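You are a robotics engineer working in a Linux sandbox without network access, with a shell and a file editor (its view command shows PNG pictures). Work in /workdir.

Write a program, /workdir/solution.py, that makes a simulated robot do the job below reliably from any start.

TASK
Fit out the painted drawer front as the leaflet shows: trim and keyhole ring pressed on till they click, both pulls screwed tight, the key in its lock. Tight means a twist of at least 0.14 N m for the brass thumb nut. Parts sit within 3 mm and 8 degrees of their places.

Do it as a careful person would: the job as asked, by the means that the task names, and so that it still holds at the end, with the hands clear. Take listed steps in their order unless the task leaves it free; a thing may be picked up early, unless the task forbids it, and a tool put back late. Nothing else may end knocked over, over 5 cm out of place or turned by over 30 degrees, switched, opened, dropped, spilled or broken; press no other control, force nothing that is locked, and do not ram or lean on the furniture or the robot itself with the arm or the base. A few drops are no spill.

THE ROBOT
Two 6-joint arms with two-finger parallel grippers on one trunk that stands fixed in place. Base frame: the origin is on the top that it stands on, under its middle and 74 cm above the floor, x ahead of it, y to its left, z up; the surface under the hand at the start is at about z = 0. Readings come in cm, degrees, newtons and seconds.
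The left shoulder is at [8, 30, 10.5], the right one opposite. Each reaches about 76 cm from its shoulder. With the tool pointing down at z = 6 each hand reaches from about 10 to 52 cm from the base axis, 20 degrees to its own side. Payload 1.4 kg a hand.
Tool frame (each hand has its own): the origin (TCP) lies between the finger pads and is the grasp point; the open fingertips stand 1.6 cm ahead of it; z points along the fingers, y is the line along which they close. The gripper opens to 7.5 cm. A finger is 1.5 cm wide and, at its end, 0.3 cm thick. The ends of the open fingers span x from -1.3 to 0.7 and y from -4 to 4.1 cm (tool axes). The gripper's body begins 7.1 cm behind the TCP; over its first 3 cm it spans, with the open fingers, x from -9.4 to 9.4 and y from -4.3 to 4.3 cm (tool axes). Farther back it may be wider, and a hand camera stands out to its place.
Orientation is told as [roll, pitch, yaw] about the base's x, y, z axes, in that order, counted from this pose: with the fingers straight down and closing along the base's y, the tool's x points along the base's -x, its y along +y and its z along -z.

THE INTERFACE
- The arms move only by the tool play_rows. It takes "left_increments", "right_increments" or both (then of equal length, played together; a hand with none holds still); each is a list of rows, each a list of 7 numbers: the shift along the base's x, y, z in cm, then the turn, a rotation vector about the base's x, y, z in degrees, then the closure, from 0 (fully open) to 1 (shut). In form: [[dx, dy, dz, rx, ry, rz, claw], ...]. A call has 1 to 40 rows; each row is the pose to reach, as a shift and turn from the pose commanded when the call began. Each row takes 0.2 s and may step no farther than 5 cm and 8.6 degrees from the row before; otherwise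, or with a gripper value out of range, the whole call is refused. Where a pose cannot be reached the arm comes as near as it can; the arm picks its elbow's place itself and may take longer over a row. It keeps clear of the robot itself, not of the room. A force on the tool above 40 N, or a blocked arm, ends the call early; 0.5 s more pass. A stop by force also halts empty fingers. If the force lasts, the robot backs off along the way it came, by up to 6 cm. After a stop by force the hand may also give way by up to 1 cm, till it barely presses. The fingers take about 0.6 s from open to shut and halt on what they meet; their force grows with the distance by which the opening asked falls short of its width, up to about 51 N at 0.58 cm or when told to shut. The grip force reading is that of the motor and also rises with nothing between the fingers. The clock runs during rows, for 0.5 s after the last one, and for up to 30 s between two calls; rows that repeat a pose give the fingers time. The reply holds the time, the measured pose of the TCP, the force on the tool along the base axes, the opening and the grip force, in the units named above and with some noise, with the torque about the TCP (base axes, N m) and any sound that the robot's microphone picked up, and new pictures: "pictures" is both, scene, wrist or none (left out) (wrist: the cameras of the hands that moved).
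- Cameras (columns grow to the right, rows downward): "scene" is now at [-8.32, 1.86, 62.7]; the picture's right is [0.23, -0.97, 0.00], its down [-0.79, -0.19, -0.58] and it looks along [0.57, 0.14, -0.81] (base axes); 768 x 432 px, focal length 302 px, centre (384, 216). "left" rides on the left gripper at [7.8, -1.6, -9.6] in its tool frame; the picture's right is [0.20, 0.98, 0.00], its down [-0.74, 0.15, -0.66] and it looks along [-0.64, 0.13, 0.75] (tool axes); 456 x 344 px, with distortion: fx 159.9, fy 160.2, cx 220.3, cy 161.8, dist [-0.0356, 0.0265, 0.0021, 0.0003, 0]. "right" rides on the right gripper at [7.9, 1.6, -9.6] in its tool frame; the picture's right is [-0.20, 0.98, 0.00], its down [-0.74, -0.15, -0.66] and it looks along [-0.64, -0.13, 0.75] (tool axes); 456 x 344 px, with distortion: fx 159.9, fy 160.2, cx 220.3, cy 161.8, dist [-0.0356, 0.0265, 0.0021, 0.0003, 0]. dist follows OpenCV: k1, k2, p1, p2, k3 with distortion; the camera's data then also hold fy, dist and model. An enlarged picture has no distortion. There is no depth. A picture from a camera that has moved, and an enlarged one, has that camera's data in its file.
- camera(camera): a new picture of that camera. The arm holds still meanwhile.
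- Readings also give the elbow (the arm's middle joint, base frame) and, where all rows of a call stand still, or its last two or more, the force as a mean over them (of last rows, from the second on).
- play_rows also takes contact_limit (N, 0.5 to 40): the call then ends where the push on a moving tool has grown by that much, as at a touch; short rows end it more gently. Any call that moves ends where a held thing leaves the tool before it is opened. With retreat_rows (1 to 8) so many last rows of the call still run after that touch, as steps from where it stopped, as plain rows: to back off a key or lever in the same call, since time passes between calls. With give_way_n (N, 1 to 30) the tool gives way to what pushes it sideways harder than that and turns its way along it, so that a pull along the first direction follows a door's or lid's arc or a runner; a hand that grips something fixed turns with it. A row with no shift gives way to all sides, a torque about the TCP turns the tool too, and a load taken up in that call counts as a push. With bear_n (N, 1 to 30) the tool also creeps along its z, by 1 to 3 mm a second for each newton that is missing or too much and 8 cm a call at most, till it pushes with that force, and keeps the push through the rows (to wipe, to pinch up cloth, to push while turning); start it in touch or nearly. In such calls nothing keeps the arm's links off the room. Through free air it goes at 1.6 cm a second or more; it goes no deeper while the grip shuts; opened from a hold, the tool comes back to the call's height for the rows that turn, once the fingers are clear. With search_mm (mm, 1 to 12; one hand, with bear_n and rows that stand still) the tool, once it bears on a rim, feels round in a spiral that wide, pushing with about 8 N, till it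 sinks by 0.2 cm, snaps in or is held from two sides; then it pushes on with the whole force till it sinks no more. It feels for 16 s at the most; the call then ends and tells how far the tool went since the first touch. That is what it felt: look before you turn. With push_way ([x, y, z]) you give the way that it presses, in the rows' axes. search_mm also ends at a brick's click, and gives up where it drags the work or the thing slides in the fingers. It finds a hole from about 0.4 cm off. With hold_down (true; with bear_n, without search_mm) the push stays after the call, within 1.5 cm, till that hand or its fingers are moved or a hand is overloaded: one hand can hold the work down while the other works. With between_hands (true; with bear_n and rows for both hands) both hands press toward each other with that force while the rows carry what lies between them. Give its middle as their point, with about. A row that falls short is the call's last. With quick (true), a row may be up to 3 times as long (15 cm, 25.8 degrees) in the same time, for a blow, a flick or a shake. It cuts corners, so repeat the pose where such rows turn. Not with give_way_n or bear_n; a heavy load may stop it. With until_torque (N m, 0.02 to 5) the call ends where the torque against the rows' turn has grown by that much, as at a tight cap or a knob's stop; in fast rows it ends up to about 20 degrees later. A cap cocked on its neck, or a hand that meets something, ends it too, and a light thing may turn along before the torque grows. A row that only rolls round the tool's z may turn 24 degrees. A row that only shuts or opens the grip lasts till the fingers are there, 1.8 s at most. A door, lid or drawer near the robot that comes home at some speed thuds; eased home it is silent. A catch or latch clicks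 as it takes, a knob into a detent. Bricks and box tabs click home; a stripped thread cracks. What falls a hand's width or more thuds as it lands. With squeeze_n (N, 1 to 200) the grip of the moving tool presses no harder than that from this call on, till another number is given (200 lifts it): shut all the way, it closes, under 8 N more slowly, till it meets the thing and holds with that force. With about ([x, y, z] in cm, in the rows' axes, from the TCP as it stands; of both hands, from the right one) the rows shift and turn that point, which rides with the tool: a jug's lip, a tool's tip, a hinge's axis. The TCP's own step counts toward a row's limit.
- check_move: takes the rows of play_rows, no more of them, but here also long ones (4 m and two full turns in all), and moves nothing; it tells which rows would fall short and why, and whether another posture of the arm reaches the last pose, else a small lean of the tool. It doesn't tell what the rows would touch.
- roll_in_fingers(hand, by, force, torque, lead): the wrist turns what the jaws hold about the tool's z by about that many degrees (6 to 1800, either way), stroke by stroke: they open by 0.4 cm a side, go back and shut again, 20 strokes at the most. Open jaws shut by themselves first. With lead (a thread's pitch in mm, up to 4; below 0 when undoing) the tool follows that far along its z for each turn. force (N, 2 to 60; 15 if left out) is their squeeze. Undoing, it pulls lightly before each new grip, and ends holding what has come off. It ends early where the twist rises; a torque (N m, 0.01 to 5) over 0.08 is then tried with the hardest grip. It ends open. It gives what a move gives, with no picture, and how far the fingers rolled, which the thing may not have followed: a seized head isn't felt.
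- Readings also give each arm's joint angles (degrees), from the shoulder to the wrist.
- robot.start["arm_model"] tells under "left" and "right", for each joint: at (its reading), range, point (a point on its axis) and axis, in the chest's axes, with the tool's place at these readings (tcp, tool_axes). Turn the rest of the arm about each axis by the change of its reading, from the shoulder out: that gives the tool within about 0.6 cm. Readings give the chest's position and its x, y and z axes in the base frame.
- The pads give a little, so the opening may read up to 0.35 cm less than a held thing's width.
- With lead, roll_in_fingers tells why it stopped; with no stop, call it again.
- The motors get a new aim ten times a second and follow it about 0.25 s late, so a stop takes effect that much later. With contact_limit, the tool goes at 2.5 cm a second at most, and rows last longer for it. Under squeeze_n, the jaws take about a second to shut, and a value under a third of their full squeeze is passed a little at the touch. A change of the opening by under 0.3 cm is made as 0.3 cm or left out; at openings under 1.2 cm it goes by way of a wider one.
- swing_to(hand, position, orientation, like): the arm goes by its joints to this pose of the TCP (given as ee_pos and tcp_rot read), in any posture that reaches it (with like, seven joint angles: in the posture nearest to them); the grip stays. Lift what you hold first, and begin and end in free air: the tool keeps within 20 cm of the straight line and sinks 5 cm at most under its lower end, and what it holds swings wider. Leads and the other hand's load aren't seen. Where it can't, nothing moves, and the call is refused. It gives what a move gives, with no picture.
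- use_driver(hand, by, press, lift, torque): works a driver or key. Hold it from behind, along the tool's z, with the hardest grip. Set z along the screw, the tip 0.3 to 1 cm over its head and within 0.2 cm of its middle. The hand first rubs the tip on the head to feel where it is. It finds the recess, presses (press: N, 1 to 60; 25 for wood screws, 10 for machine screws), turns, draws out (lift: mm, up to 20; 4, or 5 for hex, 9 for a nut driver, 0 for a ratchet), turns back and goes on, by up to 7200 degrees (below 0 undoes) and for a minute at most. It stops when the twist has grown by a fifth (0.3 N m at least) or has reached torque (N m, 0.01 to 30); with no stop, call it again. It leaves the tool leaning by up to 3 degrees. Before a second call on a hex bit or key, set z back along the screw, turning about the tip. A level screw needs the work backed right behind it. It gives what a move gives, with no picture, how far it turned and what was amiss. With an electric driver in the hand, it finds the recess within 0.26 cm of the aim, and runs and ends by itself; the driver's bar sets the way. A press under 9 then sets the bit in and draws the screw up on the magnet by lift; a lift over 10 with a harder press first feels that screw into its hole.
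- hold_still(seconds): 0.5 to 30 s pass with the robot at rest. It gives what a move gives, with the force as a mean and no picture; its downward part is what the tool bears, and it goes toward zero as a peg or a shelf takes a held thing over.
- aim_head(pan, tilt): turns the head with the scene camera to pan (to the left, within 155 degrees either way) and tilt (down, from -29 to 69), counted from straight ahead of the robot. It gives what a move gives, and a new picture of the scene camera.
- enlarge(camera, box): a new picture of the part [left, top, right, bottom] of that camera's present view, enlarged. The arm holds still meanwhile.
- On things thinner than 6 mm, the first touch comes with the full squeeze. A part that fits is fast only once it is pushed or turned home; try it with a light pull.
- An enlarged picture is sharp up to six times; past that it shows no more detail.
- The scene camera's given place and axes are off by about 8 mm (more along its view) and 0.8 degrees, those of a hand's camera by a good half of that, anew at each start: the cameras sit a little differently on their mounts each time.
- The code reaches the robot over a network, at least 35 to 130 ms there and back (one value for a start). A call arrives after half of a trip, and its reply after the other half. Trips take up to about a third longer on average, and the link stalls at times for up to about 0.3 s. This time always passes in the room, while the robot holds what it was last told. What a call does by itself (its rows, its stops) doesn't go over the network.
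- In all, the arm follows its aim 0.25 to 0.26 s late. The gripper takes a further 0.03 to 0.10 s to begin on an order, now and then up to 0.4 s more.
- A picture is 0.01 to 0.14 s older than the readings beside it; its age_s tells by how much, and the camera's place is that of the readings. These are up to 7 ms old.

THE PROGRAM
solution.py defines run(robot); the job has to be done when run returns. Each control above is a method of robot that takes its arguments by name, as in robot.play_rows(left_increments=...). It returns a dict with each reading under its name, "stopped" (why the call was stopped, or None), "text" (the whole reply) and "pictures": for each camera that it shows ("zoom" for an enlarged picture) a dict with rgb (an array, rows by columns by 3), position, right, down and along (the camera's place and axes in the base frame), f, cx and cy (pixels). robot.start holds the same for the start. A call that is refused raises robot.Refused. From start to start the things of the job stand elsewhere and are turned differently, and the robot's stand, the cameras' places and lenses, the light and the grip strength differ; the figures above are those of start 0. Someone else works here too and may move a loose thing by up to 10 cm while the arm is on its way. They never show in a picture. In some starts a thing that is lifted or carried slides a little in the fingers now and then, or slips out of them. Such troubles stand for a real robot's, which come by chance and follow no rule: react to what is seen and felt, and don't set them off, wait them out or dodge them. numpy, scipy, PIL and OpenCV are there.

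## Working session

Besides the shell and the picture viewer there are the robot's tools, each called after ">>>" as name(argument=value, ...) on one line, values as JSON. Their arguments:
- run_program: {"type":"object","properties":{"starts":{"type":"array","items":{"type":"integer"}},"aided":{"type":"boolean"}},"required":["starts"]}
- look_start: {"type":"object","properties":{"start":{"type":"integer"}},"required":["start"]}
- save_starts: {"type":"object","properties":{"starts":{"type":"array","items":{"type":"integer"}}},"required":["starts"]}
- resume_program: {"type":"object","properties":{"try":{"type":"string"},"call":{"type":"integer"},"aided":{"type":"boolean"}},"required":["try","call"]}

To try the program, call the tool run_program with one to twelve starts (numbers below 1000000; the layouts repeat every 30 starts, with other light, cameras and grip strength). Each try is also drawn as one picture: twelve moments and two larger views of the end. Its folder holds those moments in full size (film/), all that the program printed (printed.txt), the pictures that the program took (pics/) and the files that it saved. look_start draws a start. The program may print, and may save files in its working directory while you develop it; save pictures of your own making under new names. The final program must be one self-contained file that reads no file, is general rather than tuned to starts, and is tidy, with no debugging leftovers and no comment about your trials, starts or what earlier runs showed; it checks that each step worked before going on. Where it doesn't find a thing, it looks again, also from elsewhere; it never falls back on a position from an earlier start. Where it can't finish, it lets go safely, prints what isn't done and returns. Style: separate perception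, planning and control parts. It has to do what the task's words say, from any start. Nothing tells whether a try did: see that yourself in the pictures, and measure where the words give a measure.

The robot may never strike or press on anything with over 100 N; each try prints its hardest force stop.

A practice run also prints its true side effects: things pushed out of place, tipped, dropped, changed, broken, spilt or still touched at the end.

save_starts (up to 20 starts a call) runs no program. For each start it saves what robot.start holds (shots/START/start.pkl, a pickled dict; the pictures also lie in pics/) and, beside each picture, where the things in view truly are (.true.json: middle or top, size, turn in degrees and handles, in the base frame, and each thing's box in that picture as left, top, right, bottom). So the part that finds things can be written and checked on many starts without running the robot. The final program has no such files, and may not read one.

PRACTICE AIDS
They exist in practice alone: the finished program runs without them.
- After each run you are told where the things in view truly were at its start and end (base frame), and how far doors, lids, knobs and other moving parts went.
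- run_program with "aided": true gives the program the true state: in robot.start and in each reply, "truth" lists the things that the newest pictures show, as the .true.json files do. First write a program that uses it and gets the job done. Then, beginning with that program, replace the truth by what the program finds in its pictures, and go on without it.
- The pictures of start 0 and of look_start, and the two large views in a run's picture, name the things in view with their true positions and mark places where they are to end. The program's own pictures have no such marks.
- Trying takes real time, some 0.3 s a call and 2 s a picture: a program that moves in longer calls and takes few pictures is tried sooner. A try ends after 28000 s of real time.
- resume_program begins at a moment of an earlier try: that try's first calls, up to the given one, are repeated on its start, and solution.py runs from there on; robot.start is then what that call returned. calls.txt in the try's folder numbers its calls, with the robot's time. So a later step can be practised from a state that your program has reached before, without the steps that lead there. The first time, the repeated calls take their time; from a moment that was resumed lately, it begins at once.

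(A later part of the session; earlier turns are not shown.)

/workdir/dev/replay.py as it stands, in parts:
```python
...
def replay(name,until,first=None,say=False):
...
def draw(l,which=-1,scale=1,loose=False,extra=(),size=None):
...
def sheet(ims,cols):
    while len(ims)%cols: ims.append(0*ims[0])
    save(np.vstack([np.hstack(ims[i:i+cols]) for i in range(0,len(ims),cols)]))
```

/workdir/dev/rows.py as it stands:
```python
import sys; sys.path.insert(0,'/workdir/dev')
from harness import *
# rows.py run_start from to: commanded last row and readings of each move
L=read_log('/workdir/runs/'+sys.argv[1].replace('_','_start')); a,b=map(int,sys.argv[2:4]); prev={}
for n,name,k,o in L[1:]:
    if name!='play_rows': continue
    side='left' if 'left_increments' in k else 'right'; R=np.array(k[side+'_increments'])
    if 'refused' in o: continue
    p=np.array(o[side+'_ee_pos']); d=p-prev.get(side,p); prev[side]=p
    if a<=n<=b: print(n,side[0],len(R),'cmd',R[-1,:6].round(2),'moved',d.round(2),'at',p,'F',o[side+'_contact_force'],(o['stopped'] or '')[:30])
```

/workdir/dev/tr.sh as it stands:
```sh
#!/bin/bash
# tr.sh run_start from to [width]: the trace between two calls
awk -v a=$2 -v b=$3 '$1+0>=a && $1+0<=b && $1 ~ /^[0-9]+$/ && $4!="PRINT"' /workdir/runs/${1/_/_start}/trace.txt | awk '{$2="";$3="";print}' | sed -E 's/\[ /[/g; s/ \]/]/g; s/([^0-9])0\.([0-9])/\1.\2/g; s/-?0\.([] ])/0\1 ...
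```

```bash
cd /workdir; dev/tr.sh 026_14 375 433 170 | head -50; echo; dev/tr.sh 026_14 80 180 150 | grep -v watch | head -40
```

```text
375 wriggle [-.02 .01 -.09 .22 -.63 0] F[-.8 -1.4 4.] M[-.01 -.01 -.02] gap3.28 g54.8 s[-.03 -.05 -.51]
377 watch loc[0 .06 0 .01 -.05 .09] m.80 dH [.03 -.02 -.03 -.42 -.21 0] m.90/.00/.00 err [.04 .02 .07 -.21 -1.78 -.18]
378 HEARD snap
378 press 31 clicked True [-.02 .04 -.07] F[1.4 -.8 11.] M[-.27 .5 -.01] gap3.28 g55.2 s[-.04 -.03 -1.36]
380 set_gap 4.18 [7.14 -21.95 1.59] y-45 l1 F[-1.1 .9 .2] M[.03 -.01 0] gap4.2 g.2 s[-.17 -.04 .01]
383 measure loc[.06 -.02 -.07 0 -.04 -.05] m.83 -> rosette [7.13 -22.13 -.04] y-45 t0 q.94 d [.03 -.03 -.04 -.31 -.24 -.37]
383 ===== rosette cpu 43 rss 212
384 kept_from False right [-7.65 -21.55 1.71] y-45 l45
384 plan rosette [22.71 -31.85 -2.17] y-15 t35 q.70 right cost 7.9 take [23.06 -31.71 -.33] y-10 l13 -> seat [-7.1 -22.1 0] y-45 t0 [-7.65 -21.55 1.71] y-45 l45 .1s
385 travel right [23.02 -31.57 5.13] y-10 l13 miss [.04 .15 .43] 4s
387 measure loc[-.05 .15 -.09 .23 .27 .1] m.98 -> rosette [22.94 -31.96 -2.39] y-16 t35 q.58 d [.22 -.11 -.22 -.83 .55 -.06]
387 survey:
388 kept_from False right [-7.65 -21.55 1.71] y-45 l45
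388 plan rosette [22.94 -31.96 -2.39] y-16 t35 q.58 right cost 6.9 take [23.31 -31.8 -.55] y-10 l13 -> seat [-7.1 -22.1 0] y-45 t0 [-7.65 -21.55 1.71] y-45 l45 .1s
391 measure loc[.01 -.07 .13 .07 -.11 -.19] m.97 -> rosette [22.93 -31.93 -2.35] y-16 t35 q.46 d [-.01 .03 .04 .56 .27 -.04]
392 descend True miss [-.02 -.02 -.13] F[-4.7 -.5 -.5] M[0 -.03 -.01] gap4.8 g.1 s[0 0 0]
393 set_gap .00 [23.34 -31.92 -.79] y-10 l12 F[-1. .7 0] M[0 -.02 .03] gap3.28 g54.9 s[-.05 .11 .1]
396 watch loc[-.05 .14 -.05 .13 .15 .2] m.98 dH [.04 -.02 .03 -.36 -.44 .32] m.48/.48/.00
397 travel right [-7.49 -21.56 4.01] y-46 l43 miss [-.09 0 -.19] 6s
399 watch loc[.05 .03 0 .03 -.34 -.08] m.57/.58 dH [-.02 .03 .03 -.27 -.3 -.11] m.55/.56/.00 err [.04 .12 2.53 .4 -.46 -.22]
402 watch loc[0 0 0 0 0 0] m.40/.36 LOST dH [.04 -.06 -.01 -.09 -.19 0] m.48/.49/.00 err [.09 .01 1.14 -.22 -.27 -.26]
405 watch loc[0 0 0 0 0 0] m.38/.35 LOST dH [0 0 0 0 0 0] m.44/.44/.39 err [.03 .04 1.09 -.06 -.27 .29]
408 watch loc[0 0 0 0 0 0] m.38/.38 LOST dH [0 0 0 0 0 0] m.42/.44/.37 err [-.05 -.07 1. -.17 .13 -.07]
411 watch loc[0 0 0 0 0 0] m.38/.38 LOST dH [0 0 0 0 0 0] m.43/.43/.37 err [.08 .02 1. .31 -.1 -.06]
414 watch loc[0 0 0 0 0 0] m.39/.38 LOST dH [0 0 0 0 0 0] m.45/.46/.42 err [.02 -.06 1.05 .05 .08 .03]
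417 watch loc[0 0 0 0 0 0] m.39/.39 LOST dH [0 0 0 0 0 0] m.45/.42/.41 err [-.04 .03 1.06 .02 .05 .17]
420 watch loc[0 0 0 0 0 0] m.37/.37 LOST dH [0 0 0 0 0 0] m.44/.46/.39 err [-.01 .07 .99 -.17 -.09 -.06]
423 watch loc[0 0 0 0 0 0] m.38/.39 LOST dH [0 0 0 0 0 0] m.45/.44/.41 err [-.05 -.05 1.06 -.19 -.07 -.01]
423 SETBACK the rosette can't be lined up with its place
423 BACK OFF right F[.6 .4 .9] M[0 .04 .02] gap3.28 g55.2 s[-.04 .05 -.04]
425 travel right [23.17 -31.91 2.46] y-11 l11 miss [.02 -.05 .28] 5s
427 watch loc[-.08 .16 -.07 .17 .26 .15] m.99 dH [-.03 .01 0 .11 .7 -.01] m.48/.48/.00 err [-.26 .12 3.18 .24 1.41 -.4]
431 set_gap 4.08 [23.3 -31.77 -.88] y-10 l12 F[.5 .5 -.5] M[-.02 -.05 -.01] gap4.08 g.0 s[.03 -.06 .06]
433 travel right [-4.17 -51.99 17.38] y-47 l26 miss [-.03 -.1 -.3] 4s

81 descend True miss [-.08 .03 -.14] F[4.6 -1.7 .3] M[0 .1 .02] gap3.0 g.2 s[0 0 0]
82 set_gap .00 [19.27 2.29 -.37] y-91 l15 F[.3 .7 -.8] M[-.01 0 -.06] gap1.52 g54.9 s[-.01 .04 .07]
83 HEARD None 3 (left hand): the held thing left the tool; the commanded pose is now the measured one
83 SETBACK 3 (left hand): the held thing left the tool; the commanded pose is now the measured one
83 BACK OFF left F[1.1 .5 1.8] M[0 .03 -.01] gap.0 g42.7 s[0 0 0]
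84 set_gap 1.00 [19.43 2.22 3.64] y-91 l16 F[-.6 -.4 .3] M[-.02 .03 -.02] gap1.0 g.0 s[-.01 -.01 .01]
85 search_near [19.42 2.21 0]
86 travel left [15.68 4.21 11.25] y-30 l20 miss [-.16 -.05 -.08] 3s
87 look loc[-.02 -.08 -.12 0 .17 -.04] m.95
91 survey:
91 plan long moulding [18.41 3.43 -.68] y180 t5 q.31 left cost 6.4 take [18.58 3.87 1.14] y-88 l23 -> seat [-7.1 0 0] y180 t0 [-7.1 .45 1.83] y-90 l22
92 travel left [17.32 22.45 7.44] y0 l10 miss [.02 -.02 .13] 3s
94 measure loc[.03 -.02 .04 -.06 -.1 -.12] m.98 -> long moulding [18.91 .19 -1.06] y178 t4 q.69 d [.49 -3.24 -.39 -3.8 -6.12 -2.11]
94 plan long moulding [18.91 .19 -.72] y178 t4 q.69 left cost 4.4 take [18.89 .62 1.06] y-93 l19 -> seat [-7.1 0 0] y180 t0 [-7.1 .32 1.81] y-90 l15 .
95 travel left [19.1 1.08 6.29] y-93 l21 miss [.22 .4 .3] 4s
97 measure loc[.02 -.06 -.04 .1 -.04 .09] m.82 -> long moulding [19.31 -1.03 -1.35] y179 t6 q.64 d [.4 -1.22 -.63 -1.86 1.09 1.08]
97 plan long moulding [19.31 -1.03 -1.35] y179 t6 q.64 left cost 3.5 take [19.32 -.54 .42] y-91 l21 -> seat [-7.1 0 0] y180 t0 [-7.1 .32 1.81] y-90 l1
98 travel left [19.12 -.63 5.45] y-93 l22 miss [-.19 -.1 .04] 1s
100 measure loc[.11 .14 .04 .06 -.11 .07] m.79 -> long moulding [19.39 -1.89 -1.83] y179 t3 q.67 d [.08 -.86 -.48 2.91 .97 .54]
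100 plan long moulding [19.39 -1.89 -1.83] y179 t3 q.67 left cost 4.0 take [19.43 -1.36 -.03] y-90 l25 -> seat [-7.1 0 0] y180 t0 [-7.1 .45 1.83] y-90
103 measure loc[-.11 -.1 -.02 .1 .03 -.23] m.73 -> long moulding [19.44 -1.82 -2.01] y180 t0 q.86 d [.04 .07 -.18 2.43 -.59 .4]
106 descend True miss [.02 -.04 -.16] F[4.7 -1.7 1.4] M[-.05 .02 .03] gap3.0 g.1 s[0 0 0]
107 set_gap .00 [19.46 -1.4 -.38] y-90 l22 F[.4 -.3 -.3] M[-.01 .01 0] gap1.52 g55.4 s[.02 0 .03]
111 travel left [-7.19 .46 4.23] y-90 l22 miss [-.01 -.01 -.23] 5s
120 sink [.19 -.02 .68 -.17 -.35 .03] F[.1 1.3 6.6] M[.07 .05 -.02] gap1.52 g54.9 s[-.07 .08 -.62]
121 wriggle [.06 -.23 -.07 -1.2 -.37 -.16] F[-.3 .6 8.2] M[.11 .04 .03] gap1.52 g54.8 s[-.13 .31 -1.15]
123 heed [0 0 0 0 0 0]
132 sink [.07 .09 .65 -.28 -.31 .08] F[-.4 .3 5.2] M[.06 .02 .03] gap1.52 g55.1 s[.02 -.06 -.6]
133 wriggle [.08 -.26 0 -1.2 -.37 -.05] F[-.5 .6 7.8] M[.25 .06 -.03] gap1.52 g55.0 s[-.06 .21 -1.2]
135 heed [0 0 0 0 0 0]
144 sink [.2 -.06 .66 -.32 -.07 -.21] F[-.6 1.1 5.4] M[.12 .02 .01] gap1.52 g55.1 s[-.06 .12 -.57]
145 wriggle [0 -.29 -.05 -1.1 -.09 -.16] F[-.1 .3 7.6] M[.16 .09 .04] gap1.52 g54.9 s[-.06 .42 -1.12]
147 heed [0 0 0 0 0 0]
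165 sink [.08 .12 .62 -.34 .06 -.11] F[-.3 2. 7.9] M[.1 .07 -.06] gap1.52 g54.9 s[-.01 .05 -.55]
166 wriggle [.14 -.31 -.03 -1.09 -.45 .1] F[-.7 .9 9.] M[.14 .05 -.02] gap1.52 g54.7 s[-.15 .36 -1.12]
168 heed [0 0 0 0 0 0]
170 SETBACK the long moulding doesn't go on
170 BACK OFF left F[-.2 .6 -1.7] M[-.04 -.01 .01] gap1.52 g55.4 s[0 0 0]
172 travel left [19.44 -1.17 2.83] y-90 l25 miss [-.05 .05 .55] 4s
177 set_gap 2.32 [19.46 -1.27 -.41] y-89 l26 F[1.5 -1. 1.1] M[.03 .01 -.02] gap2.32 g.0 s[.01 -.01 -.07]
```

```bash
cd /workdir; n=$(grep "===== key " runs/026_start9/trace.txt | awk '{print $1}'); dev/tr.sh 026_9 $n 1275 165 | grep -v "travel\|heed" | tail -42
```

```text
1186 height -.012 m.75 loc[.1 -.11 -.04 -.07 -.02 .03] m.65
1186 ===== key cpu 126 rss 228
1187 plan key [20.3 -38.5 -2.] y0 t0 q1.00 right cost 2.3 take [20.3 -38.4 2.94] y-90 l8 -> seat [.4 0 -1.2] y180 t0 [.4 -.1 3.74] y90 l8 .2s
1190 measure loc[-.07 -.21 -.01 .39 .14 -.14] m.86 -> key [20.3 -38.57 -1.99] y-1 t4 q.67 d [0 -.07 .01 -3.99 -1.06 -.84]
1190 plan key [20.3 -38.57 -1.99] y-1 t4 q.67 right cost 1.3 take [20.21 -38.13 2.93] y-91 l12 -> seat [.4 0 -1.2] y180 t0 [.4 -.1 3.74] y90 l8 .1s
1193 measure loc[0 -.1 .04 .08 -.04 -.05] m.86 -> key [20.3 -38.56 -1.99] y-1 t4 q.65 d [0 .01 0 .24 -.09 -.01]
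1195 descend True miss [.1 -.03 -.05] F[-.2 .4 0] M[-.02 -.05 -.03] gap1.84 g.0 s[0 0 0]
1196 set_gap .00 [20.27 -38.13 2.89] y-91 l11 F[.5 -.4 -.1] M[-.02 -.03 0] gap.42 g59.6 s[.03 -.04 -.01]
1199 watch loc[-.02 .01 -.02 -.1 .04 .06] m.93 dH [.02 -.13 .07 -.36 -.22 -.11] m.86/.00/.00
1202 watch loc[.19 -.11 .04 -.16 -.17 -.16] m.77 dH [.01 0 .01 .02 -.08 -.02] m.96/.00/.00 err [.3 -.01 4.36 -.66 -.04 -.66]
1205 watch loc[.05 .02 .01 .04 .21 .03] m.76 dH [-.02 -.15 -.09 -1.13 .29 .11] m.75/.92/.00 err [-.12 -.12 2.1 -1.41 .51 .29]
1208 watch loc[-.03 .02 -.01 -.07 .06 .09] m.76 dH [.03 .15 .11 1.01 -.33 -.09] m.88/.00/.00 err [-.12 .17 2.31 .8 -.1 .37]
1211 watch loc[.06 -.03 .05 .05 .11 -.07] m.75 dH [.01 -.01 0 .13 -.03 -.03] m.89/.00/.00 err [-.07 .14 2.77 .91 -.25 .25]
1214 watch loc[-.07 .05 .01 .03 .07 .2] m.76 dH [-.01 .01 -.01 -.13 -.04 .08] m.93/.00/.00 err [-.1 .08 2.29 .06 .18 .14]
1217 watch loc[-.05 .02 0 -.02 .02 .09] m.76 dH [0 0 -.01 -.02 -.03 -.03] m.89/.00/.00 err [-.08 .06 2.39 -.06 .19 .07]
1218 sink [-.1 -.01 2.03 .44 0 0] F[.2 1.2 4.2] M[.02 .01 .01] gap.42 g59.9 s[-.05 0 -.6]
1219 wriggle [-.08 -.06 -.07 .69 -.26 -.15] F[-.5 -2.4 3.3] M[-.01 .04 -.01] gap.42 g60.1 s[.03 .05 -1.13]
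1221 watch loc[-.03 .03 .06 .03 -.07 .01] m.76 dH [-.02 -.18 -.1 -1.43 .27 .15] m.76/.90/.00 err [-.06 -.09 1.95 -.26 -.16 -.05]
1226 watch loc[.01 .02 -.02 -.03 .06 .03] m.77 dH [.01 .06 .02 .56 -.08 .01] m.87/.00/.00 err [.28 .13 2.21 -.03 -.16 -.16]
1229 watch loc[.07 -.05 0 -.12 -.08 -.06] m.76 dH [.03 .11 .09 .77 -.18 -.21] m.97/.00/.00 err [.14 -.05 2.29 .46 -.25 -.35]
1232 watch loc[.03 -.02 0 -.04 -.01 -.07] m.77 dH [0 .02 -.01 .25 -.08 .11] m.96/.00/.00 err [.12 0 2.67 .81 -.26 -.03]
1235 watch loc[.07 -.02 .02 -.01 -.07 -.09] m.76 dH [0 -.02 .01 -.17 .03 .02] m.95/.00/.00 err [.06 -.06 2.31 -.13 .06 .08]
1236 sink [-.06 -.13 1.31 -.1 .18 .17] F[1.5 1.5 -.2] M[-.03 .04 0] gap.42 g60.0 s[.02 -.02 .08]
1237 wriggle [.05 -.03 -.52 0 -.3 -.14] F[-.9 -3.3 -2.3] M[.01 -.01 -.06] gap.42 g60.0 s[-.04 0 0]
1239 watch loc[-.08 .03 .03 .09 .27 .16] m.76 dH [0 -.01 0 -.46 .07 -.03] m.82/.00/.00 err [-.04 -.05 .82 -.49 .1 .28]
1248 press 22 clicked False [-.13 -.19 -.32] F[-1.2 -2.9 22.2] M[-.1 .04 .01] gap.42 g60.0 s[.18 .13 -5.31]
1250 set_gap 1.25 [.11 -.41 3.5] y90 l8 F[-1.6 -1.7 -1.2] M[.02 -.05 -.02] gap1.22 g.1 s[.06 -.02 .12]
1253 measure loc[.1 -.05 .04 -.01 .07 .03] m.73 -> key [.41 0 -1.25] y173 t1 q.34 d [.01 0 -.05 -.15 -1.23 -7.01]
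1253 SETBACK the key doesn't sit in its place
1253 BACK OFF right F[-.9 -1.2 .1] M[.01 0 -.01] gap1.22 g.1 s[-.08 -.09 -.02]
1254 set_gap 2.22 [.26 -.37 6.86] y90 l8 F[.3 .1 .3] M[.05 -.03 .04] gap2.22 g.1 s[-.01 0 -.01]
1255 plan key [.41 0 -1.25] y173 t1 q1.00 right cost .9 take [.3 -.08 3.69] y83 l8 -> seat [.4 0 -1.2] y180 t0 [.4 -.1 3.74] y90 l8 .1s
1258 measure loc[-.02 -.03 .02 -.02 .2 .13] m.69/.71 -> key [.38 .01 -1.24] y158 t2 q.23 d [-.03 .01 .01 1.1 3.05 -15.26]
1258 survey:
1262 survey:
1262 SETBACK the key isn't where it was seen
1262 BACK OFF right F[1.3 3.1 1.1] M[-.05 .04 0] gap1.82 g.1 s[-.02 -.11 .03]
1263 set_gap 2.82 [.14 0 8.74] y83 l7 F[-.1 -.4 -.6] M[-.01 .04 -.01] gap2.81 g.0 s[.05 -.05 .03]
1264 search_near [.21 .06 0]
1266 look loc[.01 .07 -.05 0 .15 .2] m.74
1270 survey:
```

```bash
cd /workdir/dev; cat > t.py <<'E'
from replay import *
j,L=replay('026_9',1260,1186)
raw=lambda l:cv2.resize(l['views'][-1].rgb,None,fx=1.3,fy=1.3,interpolation=cv2.INTER_CUBIC)
sheet([draw(L[1235],1,1.3),draw(L[1239],1,1.3),raw(L[1239]),raw(L[1253]),raw(L[1258]),draw(L[1258],0,1.3)],3)
E
python3 t.py; python3 rows.py 026_9 1239 1251 | cut -c1-200
```

```text
1240 r 3 cmd [ 0.    0.   -0.81  0.    0.    0.  ] moved [-0.11  0.02 -0.72] at [24.17  6.57  7.59] F [0.2, 1.0, 1.2] 
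1241 r 2 cmd [ 0.  0. -1.  0.  0.  0.] moved [ 0.05 -0.03 -0.05] at [24.22  6.54  7.54] F [0.0, 2.7, 7.3] 
1242 r 2 cmd [ 0.  0. -1.  0.  0.  0.] moved [-0.07 -0.06 -0.06] at [24.15  6.48  7.48] F [-0.2, -0.4, 9.5] 
1243 r 2 cmd [ 0.  0. -1.  0.  0.  0.] moved [-0.04 -0.03 -0.07] at [24.11  6.45  7.41] F [0.3, 0.7, 14.9] 
1244 r 2 cmd [ 0.  0. -1.  0.  0.  0.] moved [-0.01 -0.02 -0.05] at [24.1   6.43  7.36] F [-1.5, -2.2, 18.4] 
1245 r 2 cmd [ 0.    0.   -0.51  0.    0.    0.  ] moved [ 0.01 -0.01 -0.03] at [24.11  6.42  7.33] F [-1.6, -1.5, 18.2] 
1246 r 2 cmd [ 0.    0.   -0.54  0.    0.    0.  ] moved [-0.06 -0.01 -0.03] at [24.05  6.41  7.3 ] F [-1.6, -2.4, 20.2] 
1247 r 2 cmd [ 0.    0.   -0.26  0.    0.    0.  ] moved [ 0.03 -0.01 -0.01] at [24.08  6.4   7.29] F [-1.6, -2.7, 20.5] 
1248 r 2 cmd [ 0.    0.   -0.21  0.    0.    0.  ] moved [-0.02  0.02 -0.01] at [24.06  6.42  7.28] F [-1.2, -2.9, 22.2] 
1249 r 5 cmd [-0.18 -0.13  5.31  0.    0.    0.  ] moved [0.07 0.05 0.26] at [24.13  6.47  7.54] F [-0.8, -1.1, -0.6] 
1250 r 2 cmd [0. 0. 0. 0. 0. 0.] moved [-0.06  0.02 -0.12] at [24.07  6.49  7.42] F [-1.6, -1.7, -1.2] 
1251 r 3 cmd [0.  0.  3.5 0.  0.  0. ] moved [0.07 0.   3.32] at [24.14  6.49 10.74] F [-0.9, -1.2, 0.1] 
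```

View /workdir/pics/o.png

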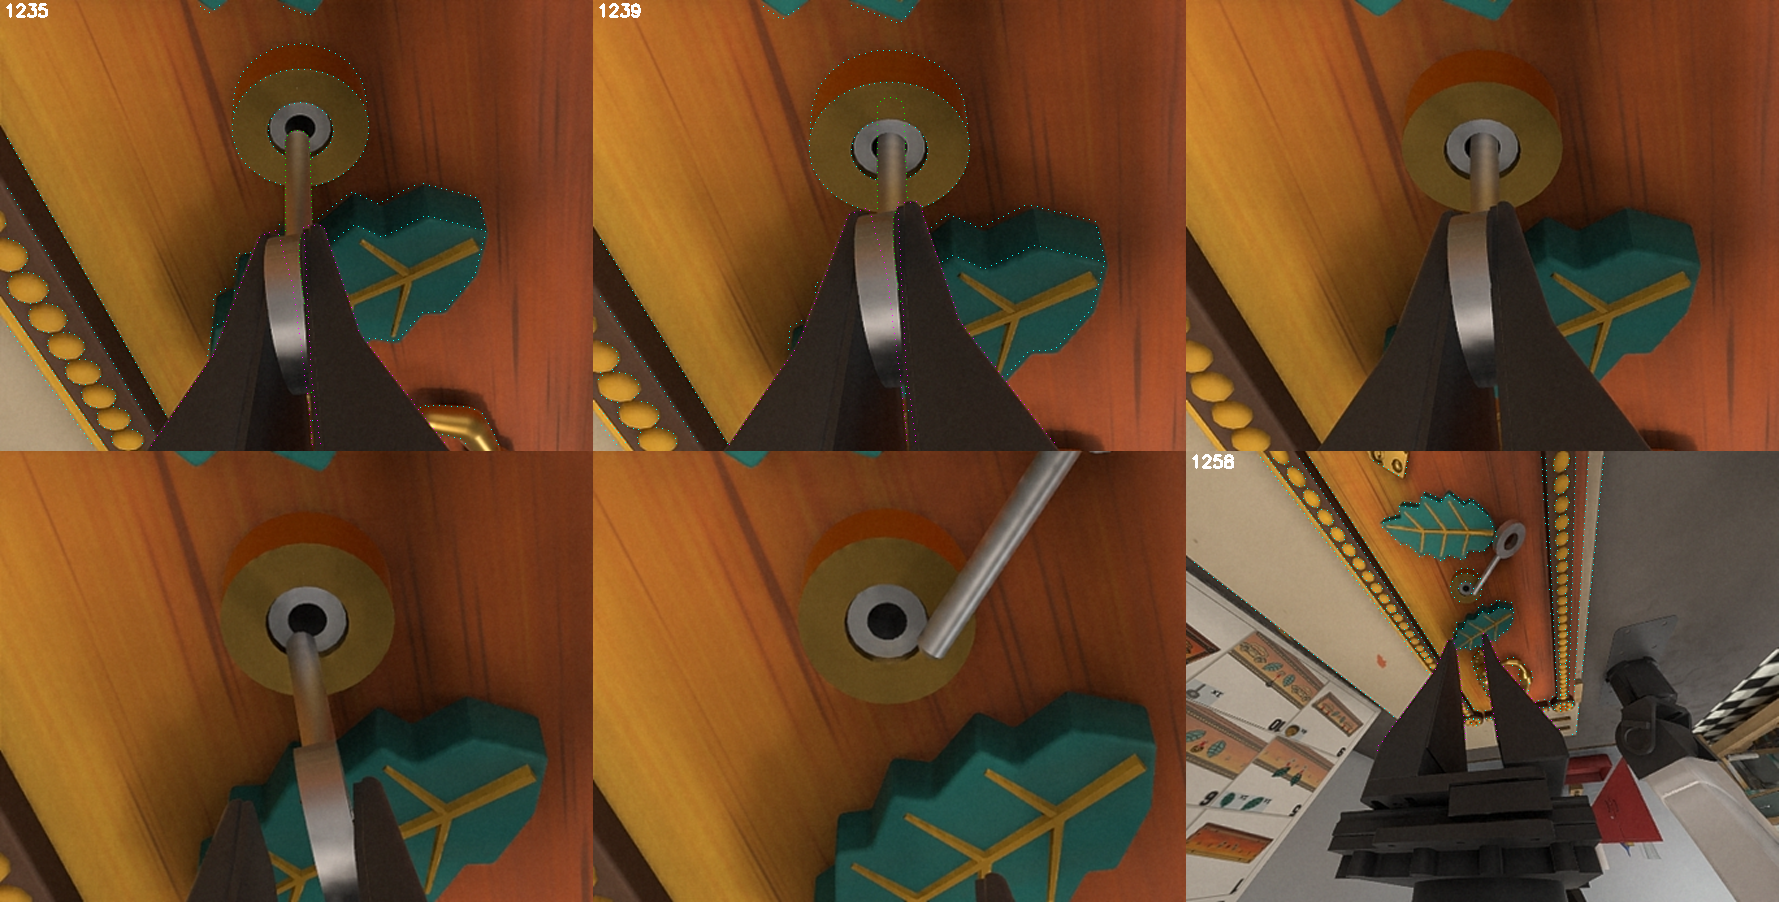

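```bash
cd /workdir && wc -l src/*.py && ls dev
```

```text
    15 src/p00_head.py
   100 src/p10_geometry.py
    98 src/p20_shapes.py
   163 src/p25_kit.py
   108 src/p27_parts.py
   127 src/p28_bench.py
   318 src/p30_vision.py
   259 src/p35_finding.py
    90 src/p50_kinematics.py
    79 src/p55_errors.py
   315 src/p60_planning.py
   105 src/p65_link.py
   225 src/p70_arm.py
   432 src/p80_hand.py
   187 src/p90_job.py
  2621 total
__pycache__
ba.py
ba2.py
base.py
build.py
exp.py
exp2.py
exp_rub.py
find_test.py
fing.py
harness.py
hd.py
head_test.py
keydim.py
keyset.py
m1.py
m2.py
m3.py
m4.py
m5.py
m6.py
m7.py
m8.py
m9.py
mont.py
odd_test.py
ortho.py
pics.py
plan_test.py
replay.py
rows.py
sb.sh
sets.py
stitch.py
stock_test.py
sub.py
t.py
tools.py
tr.sh
```

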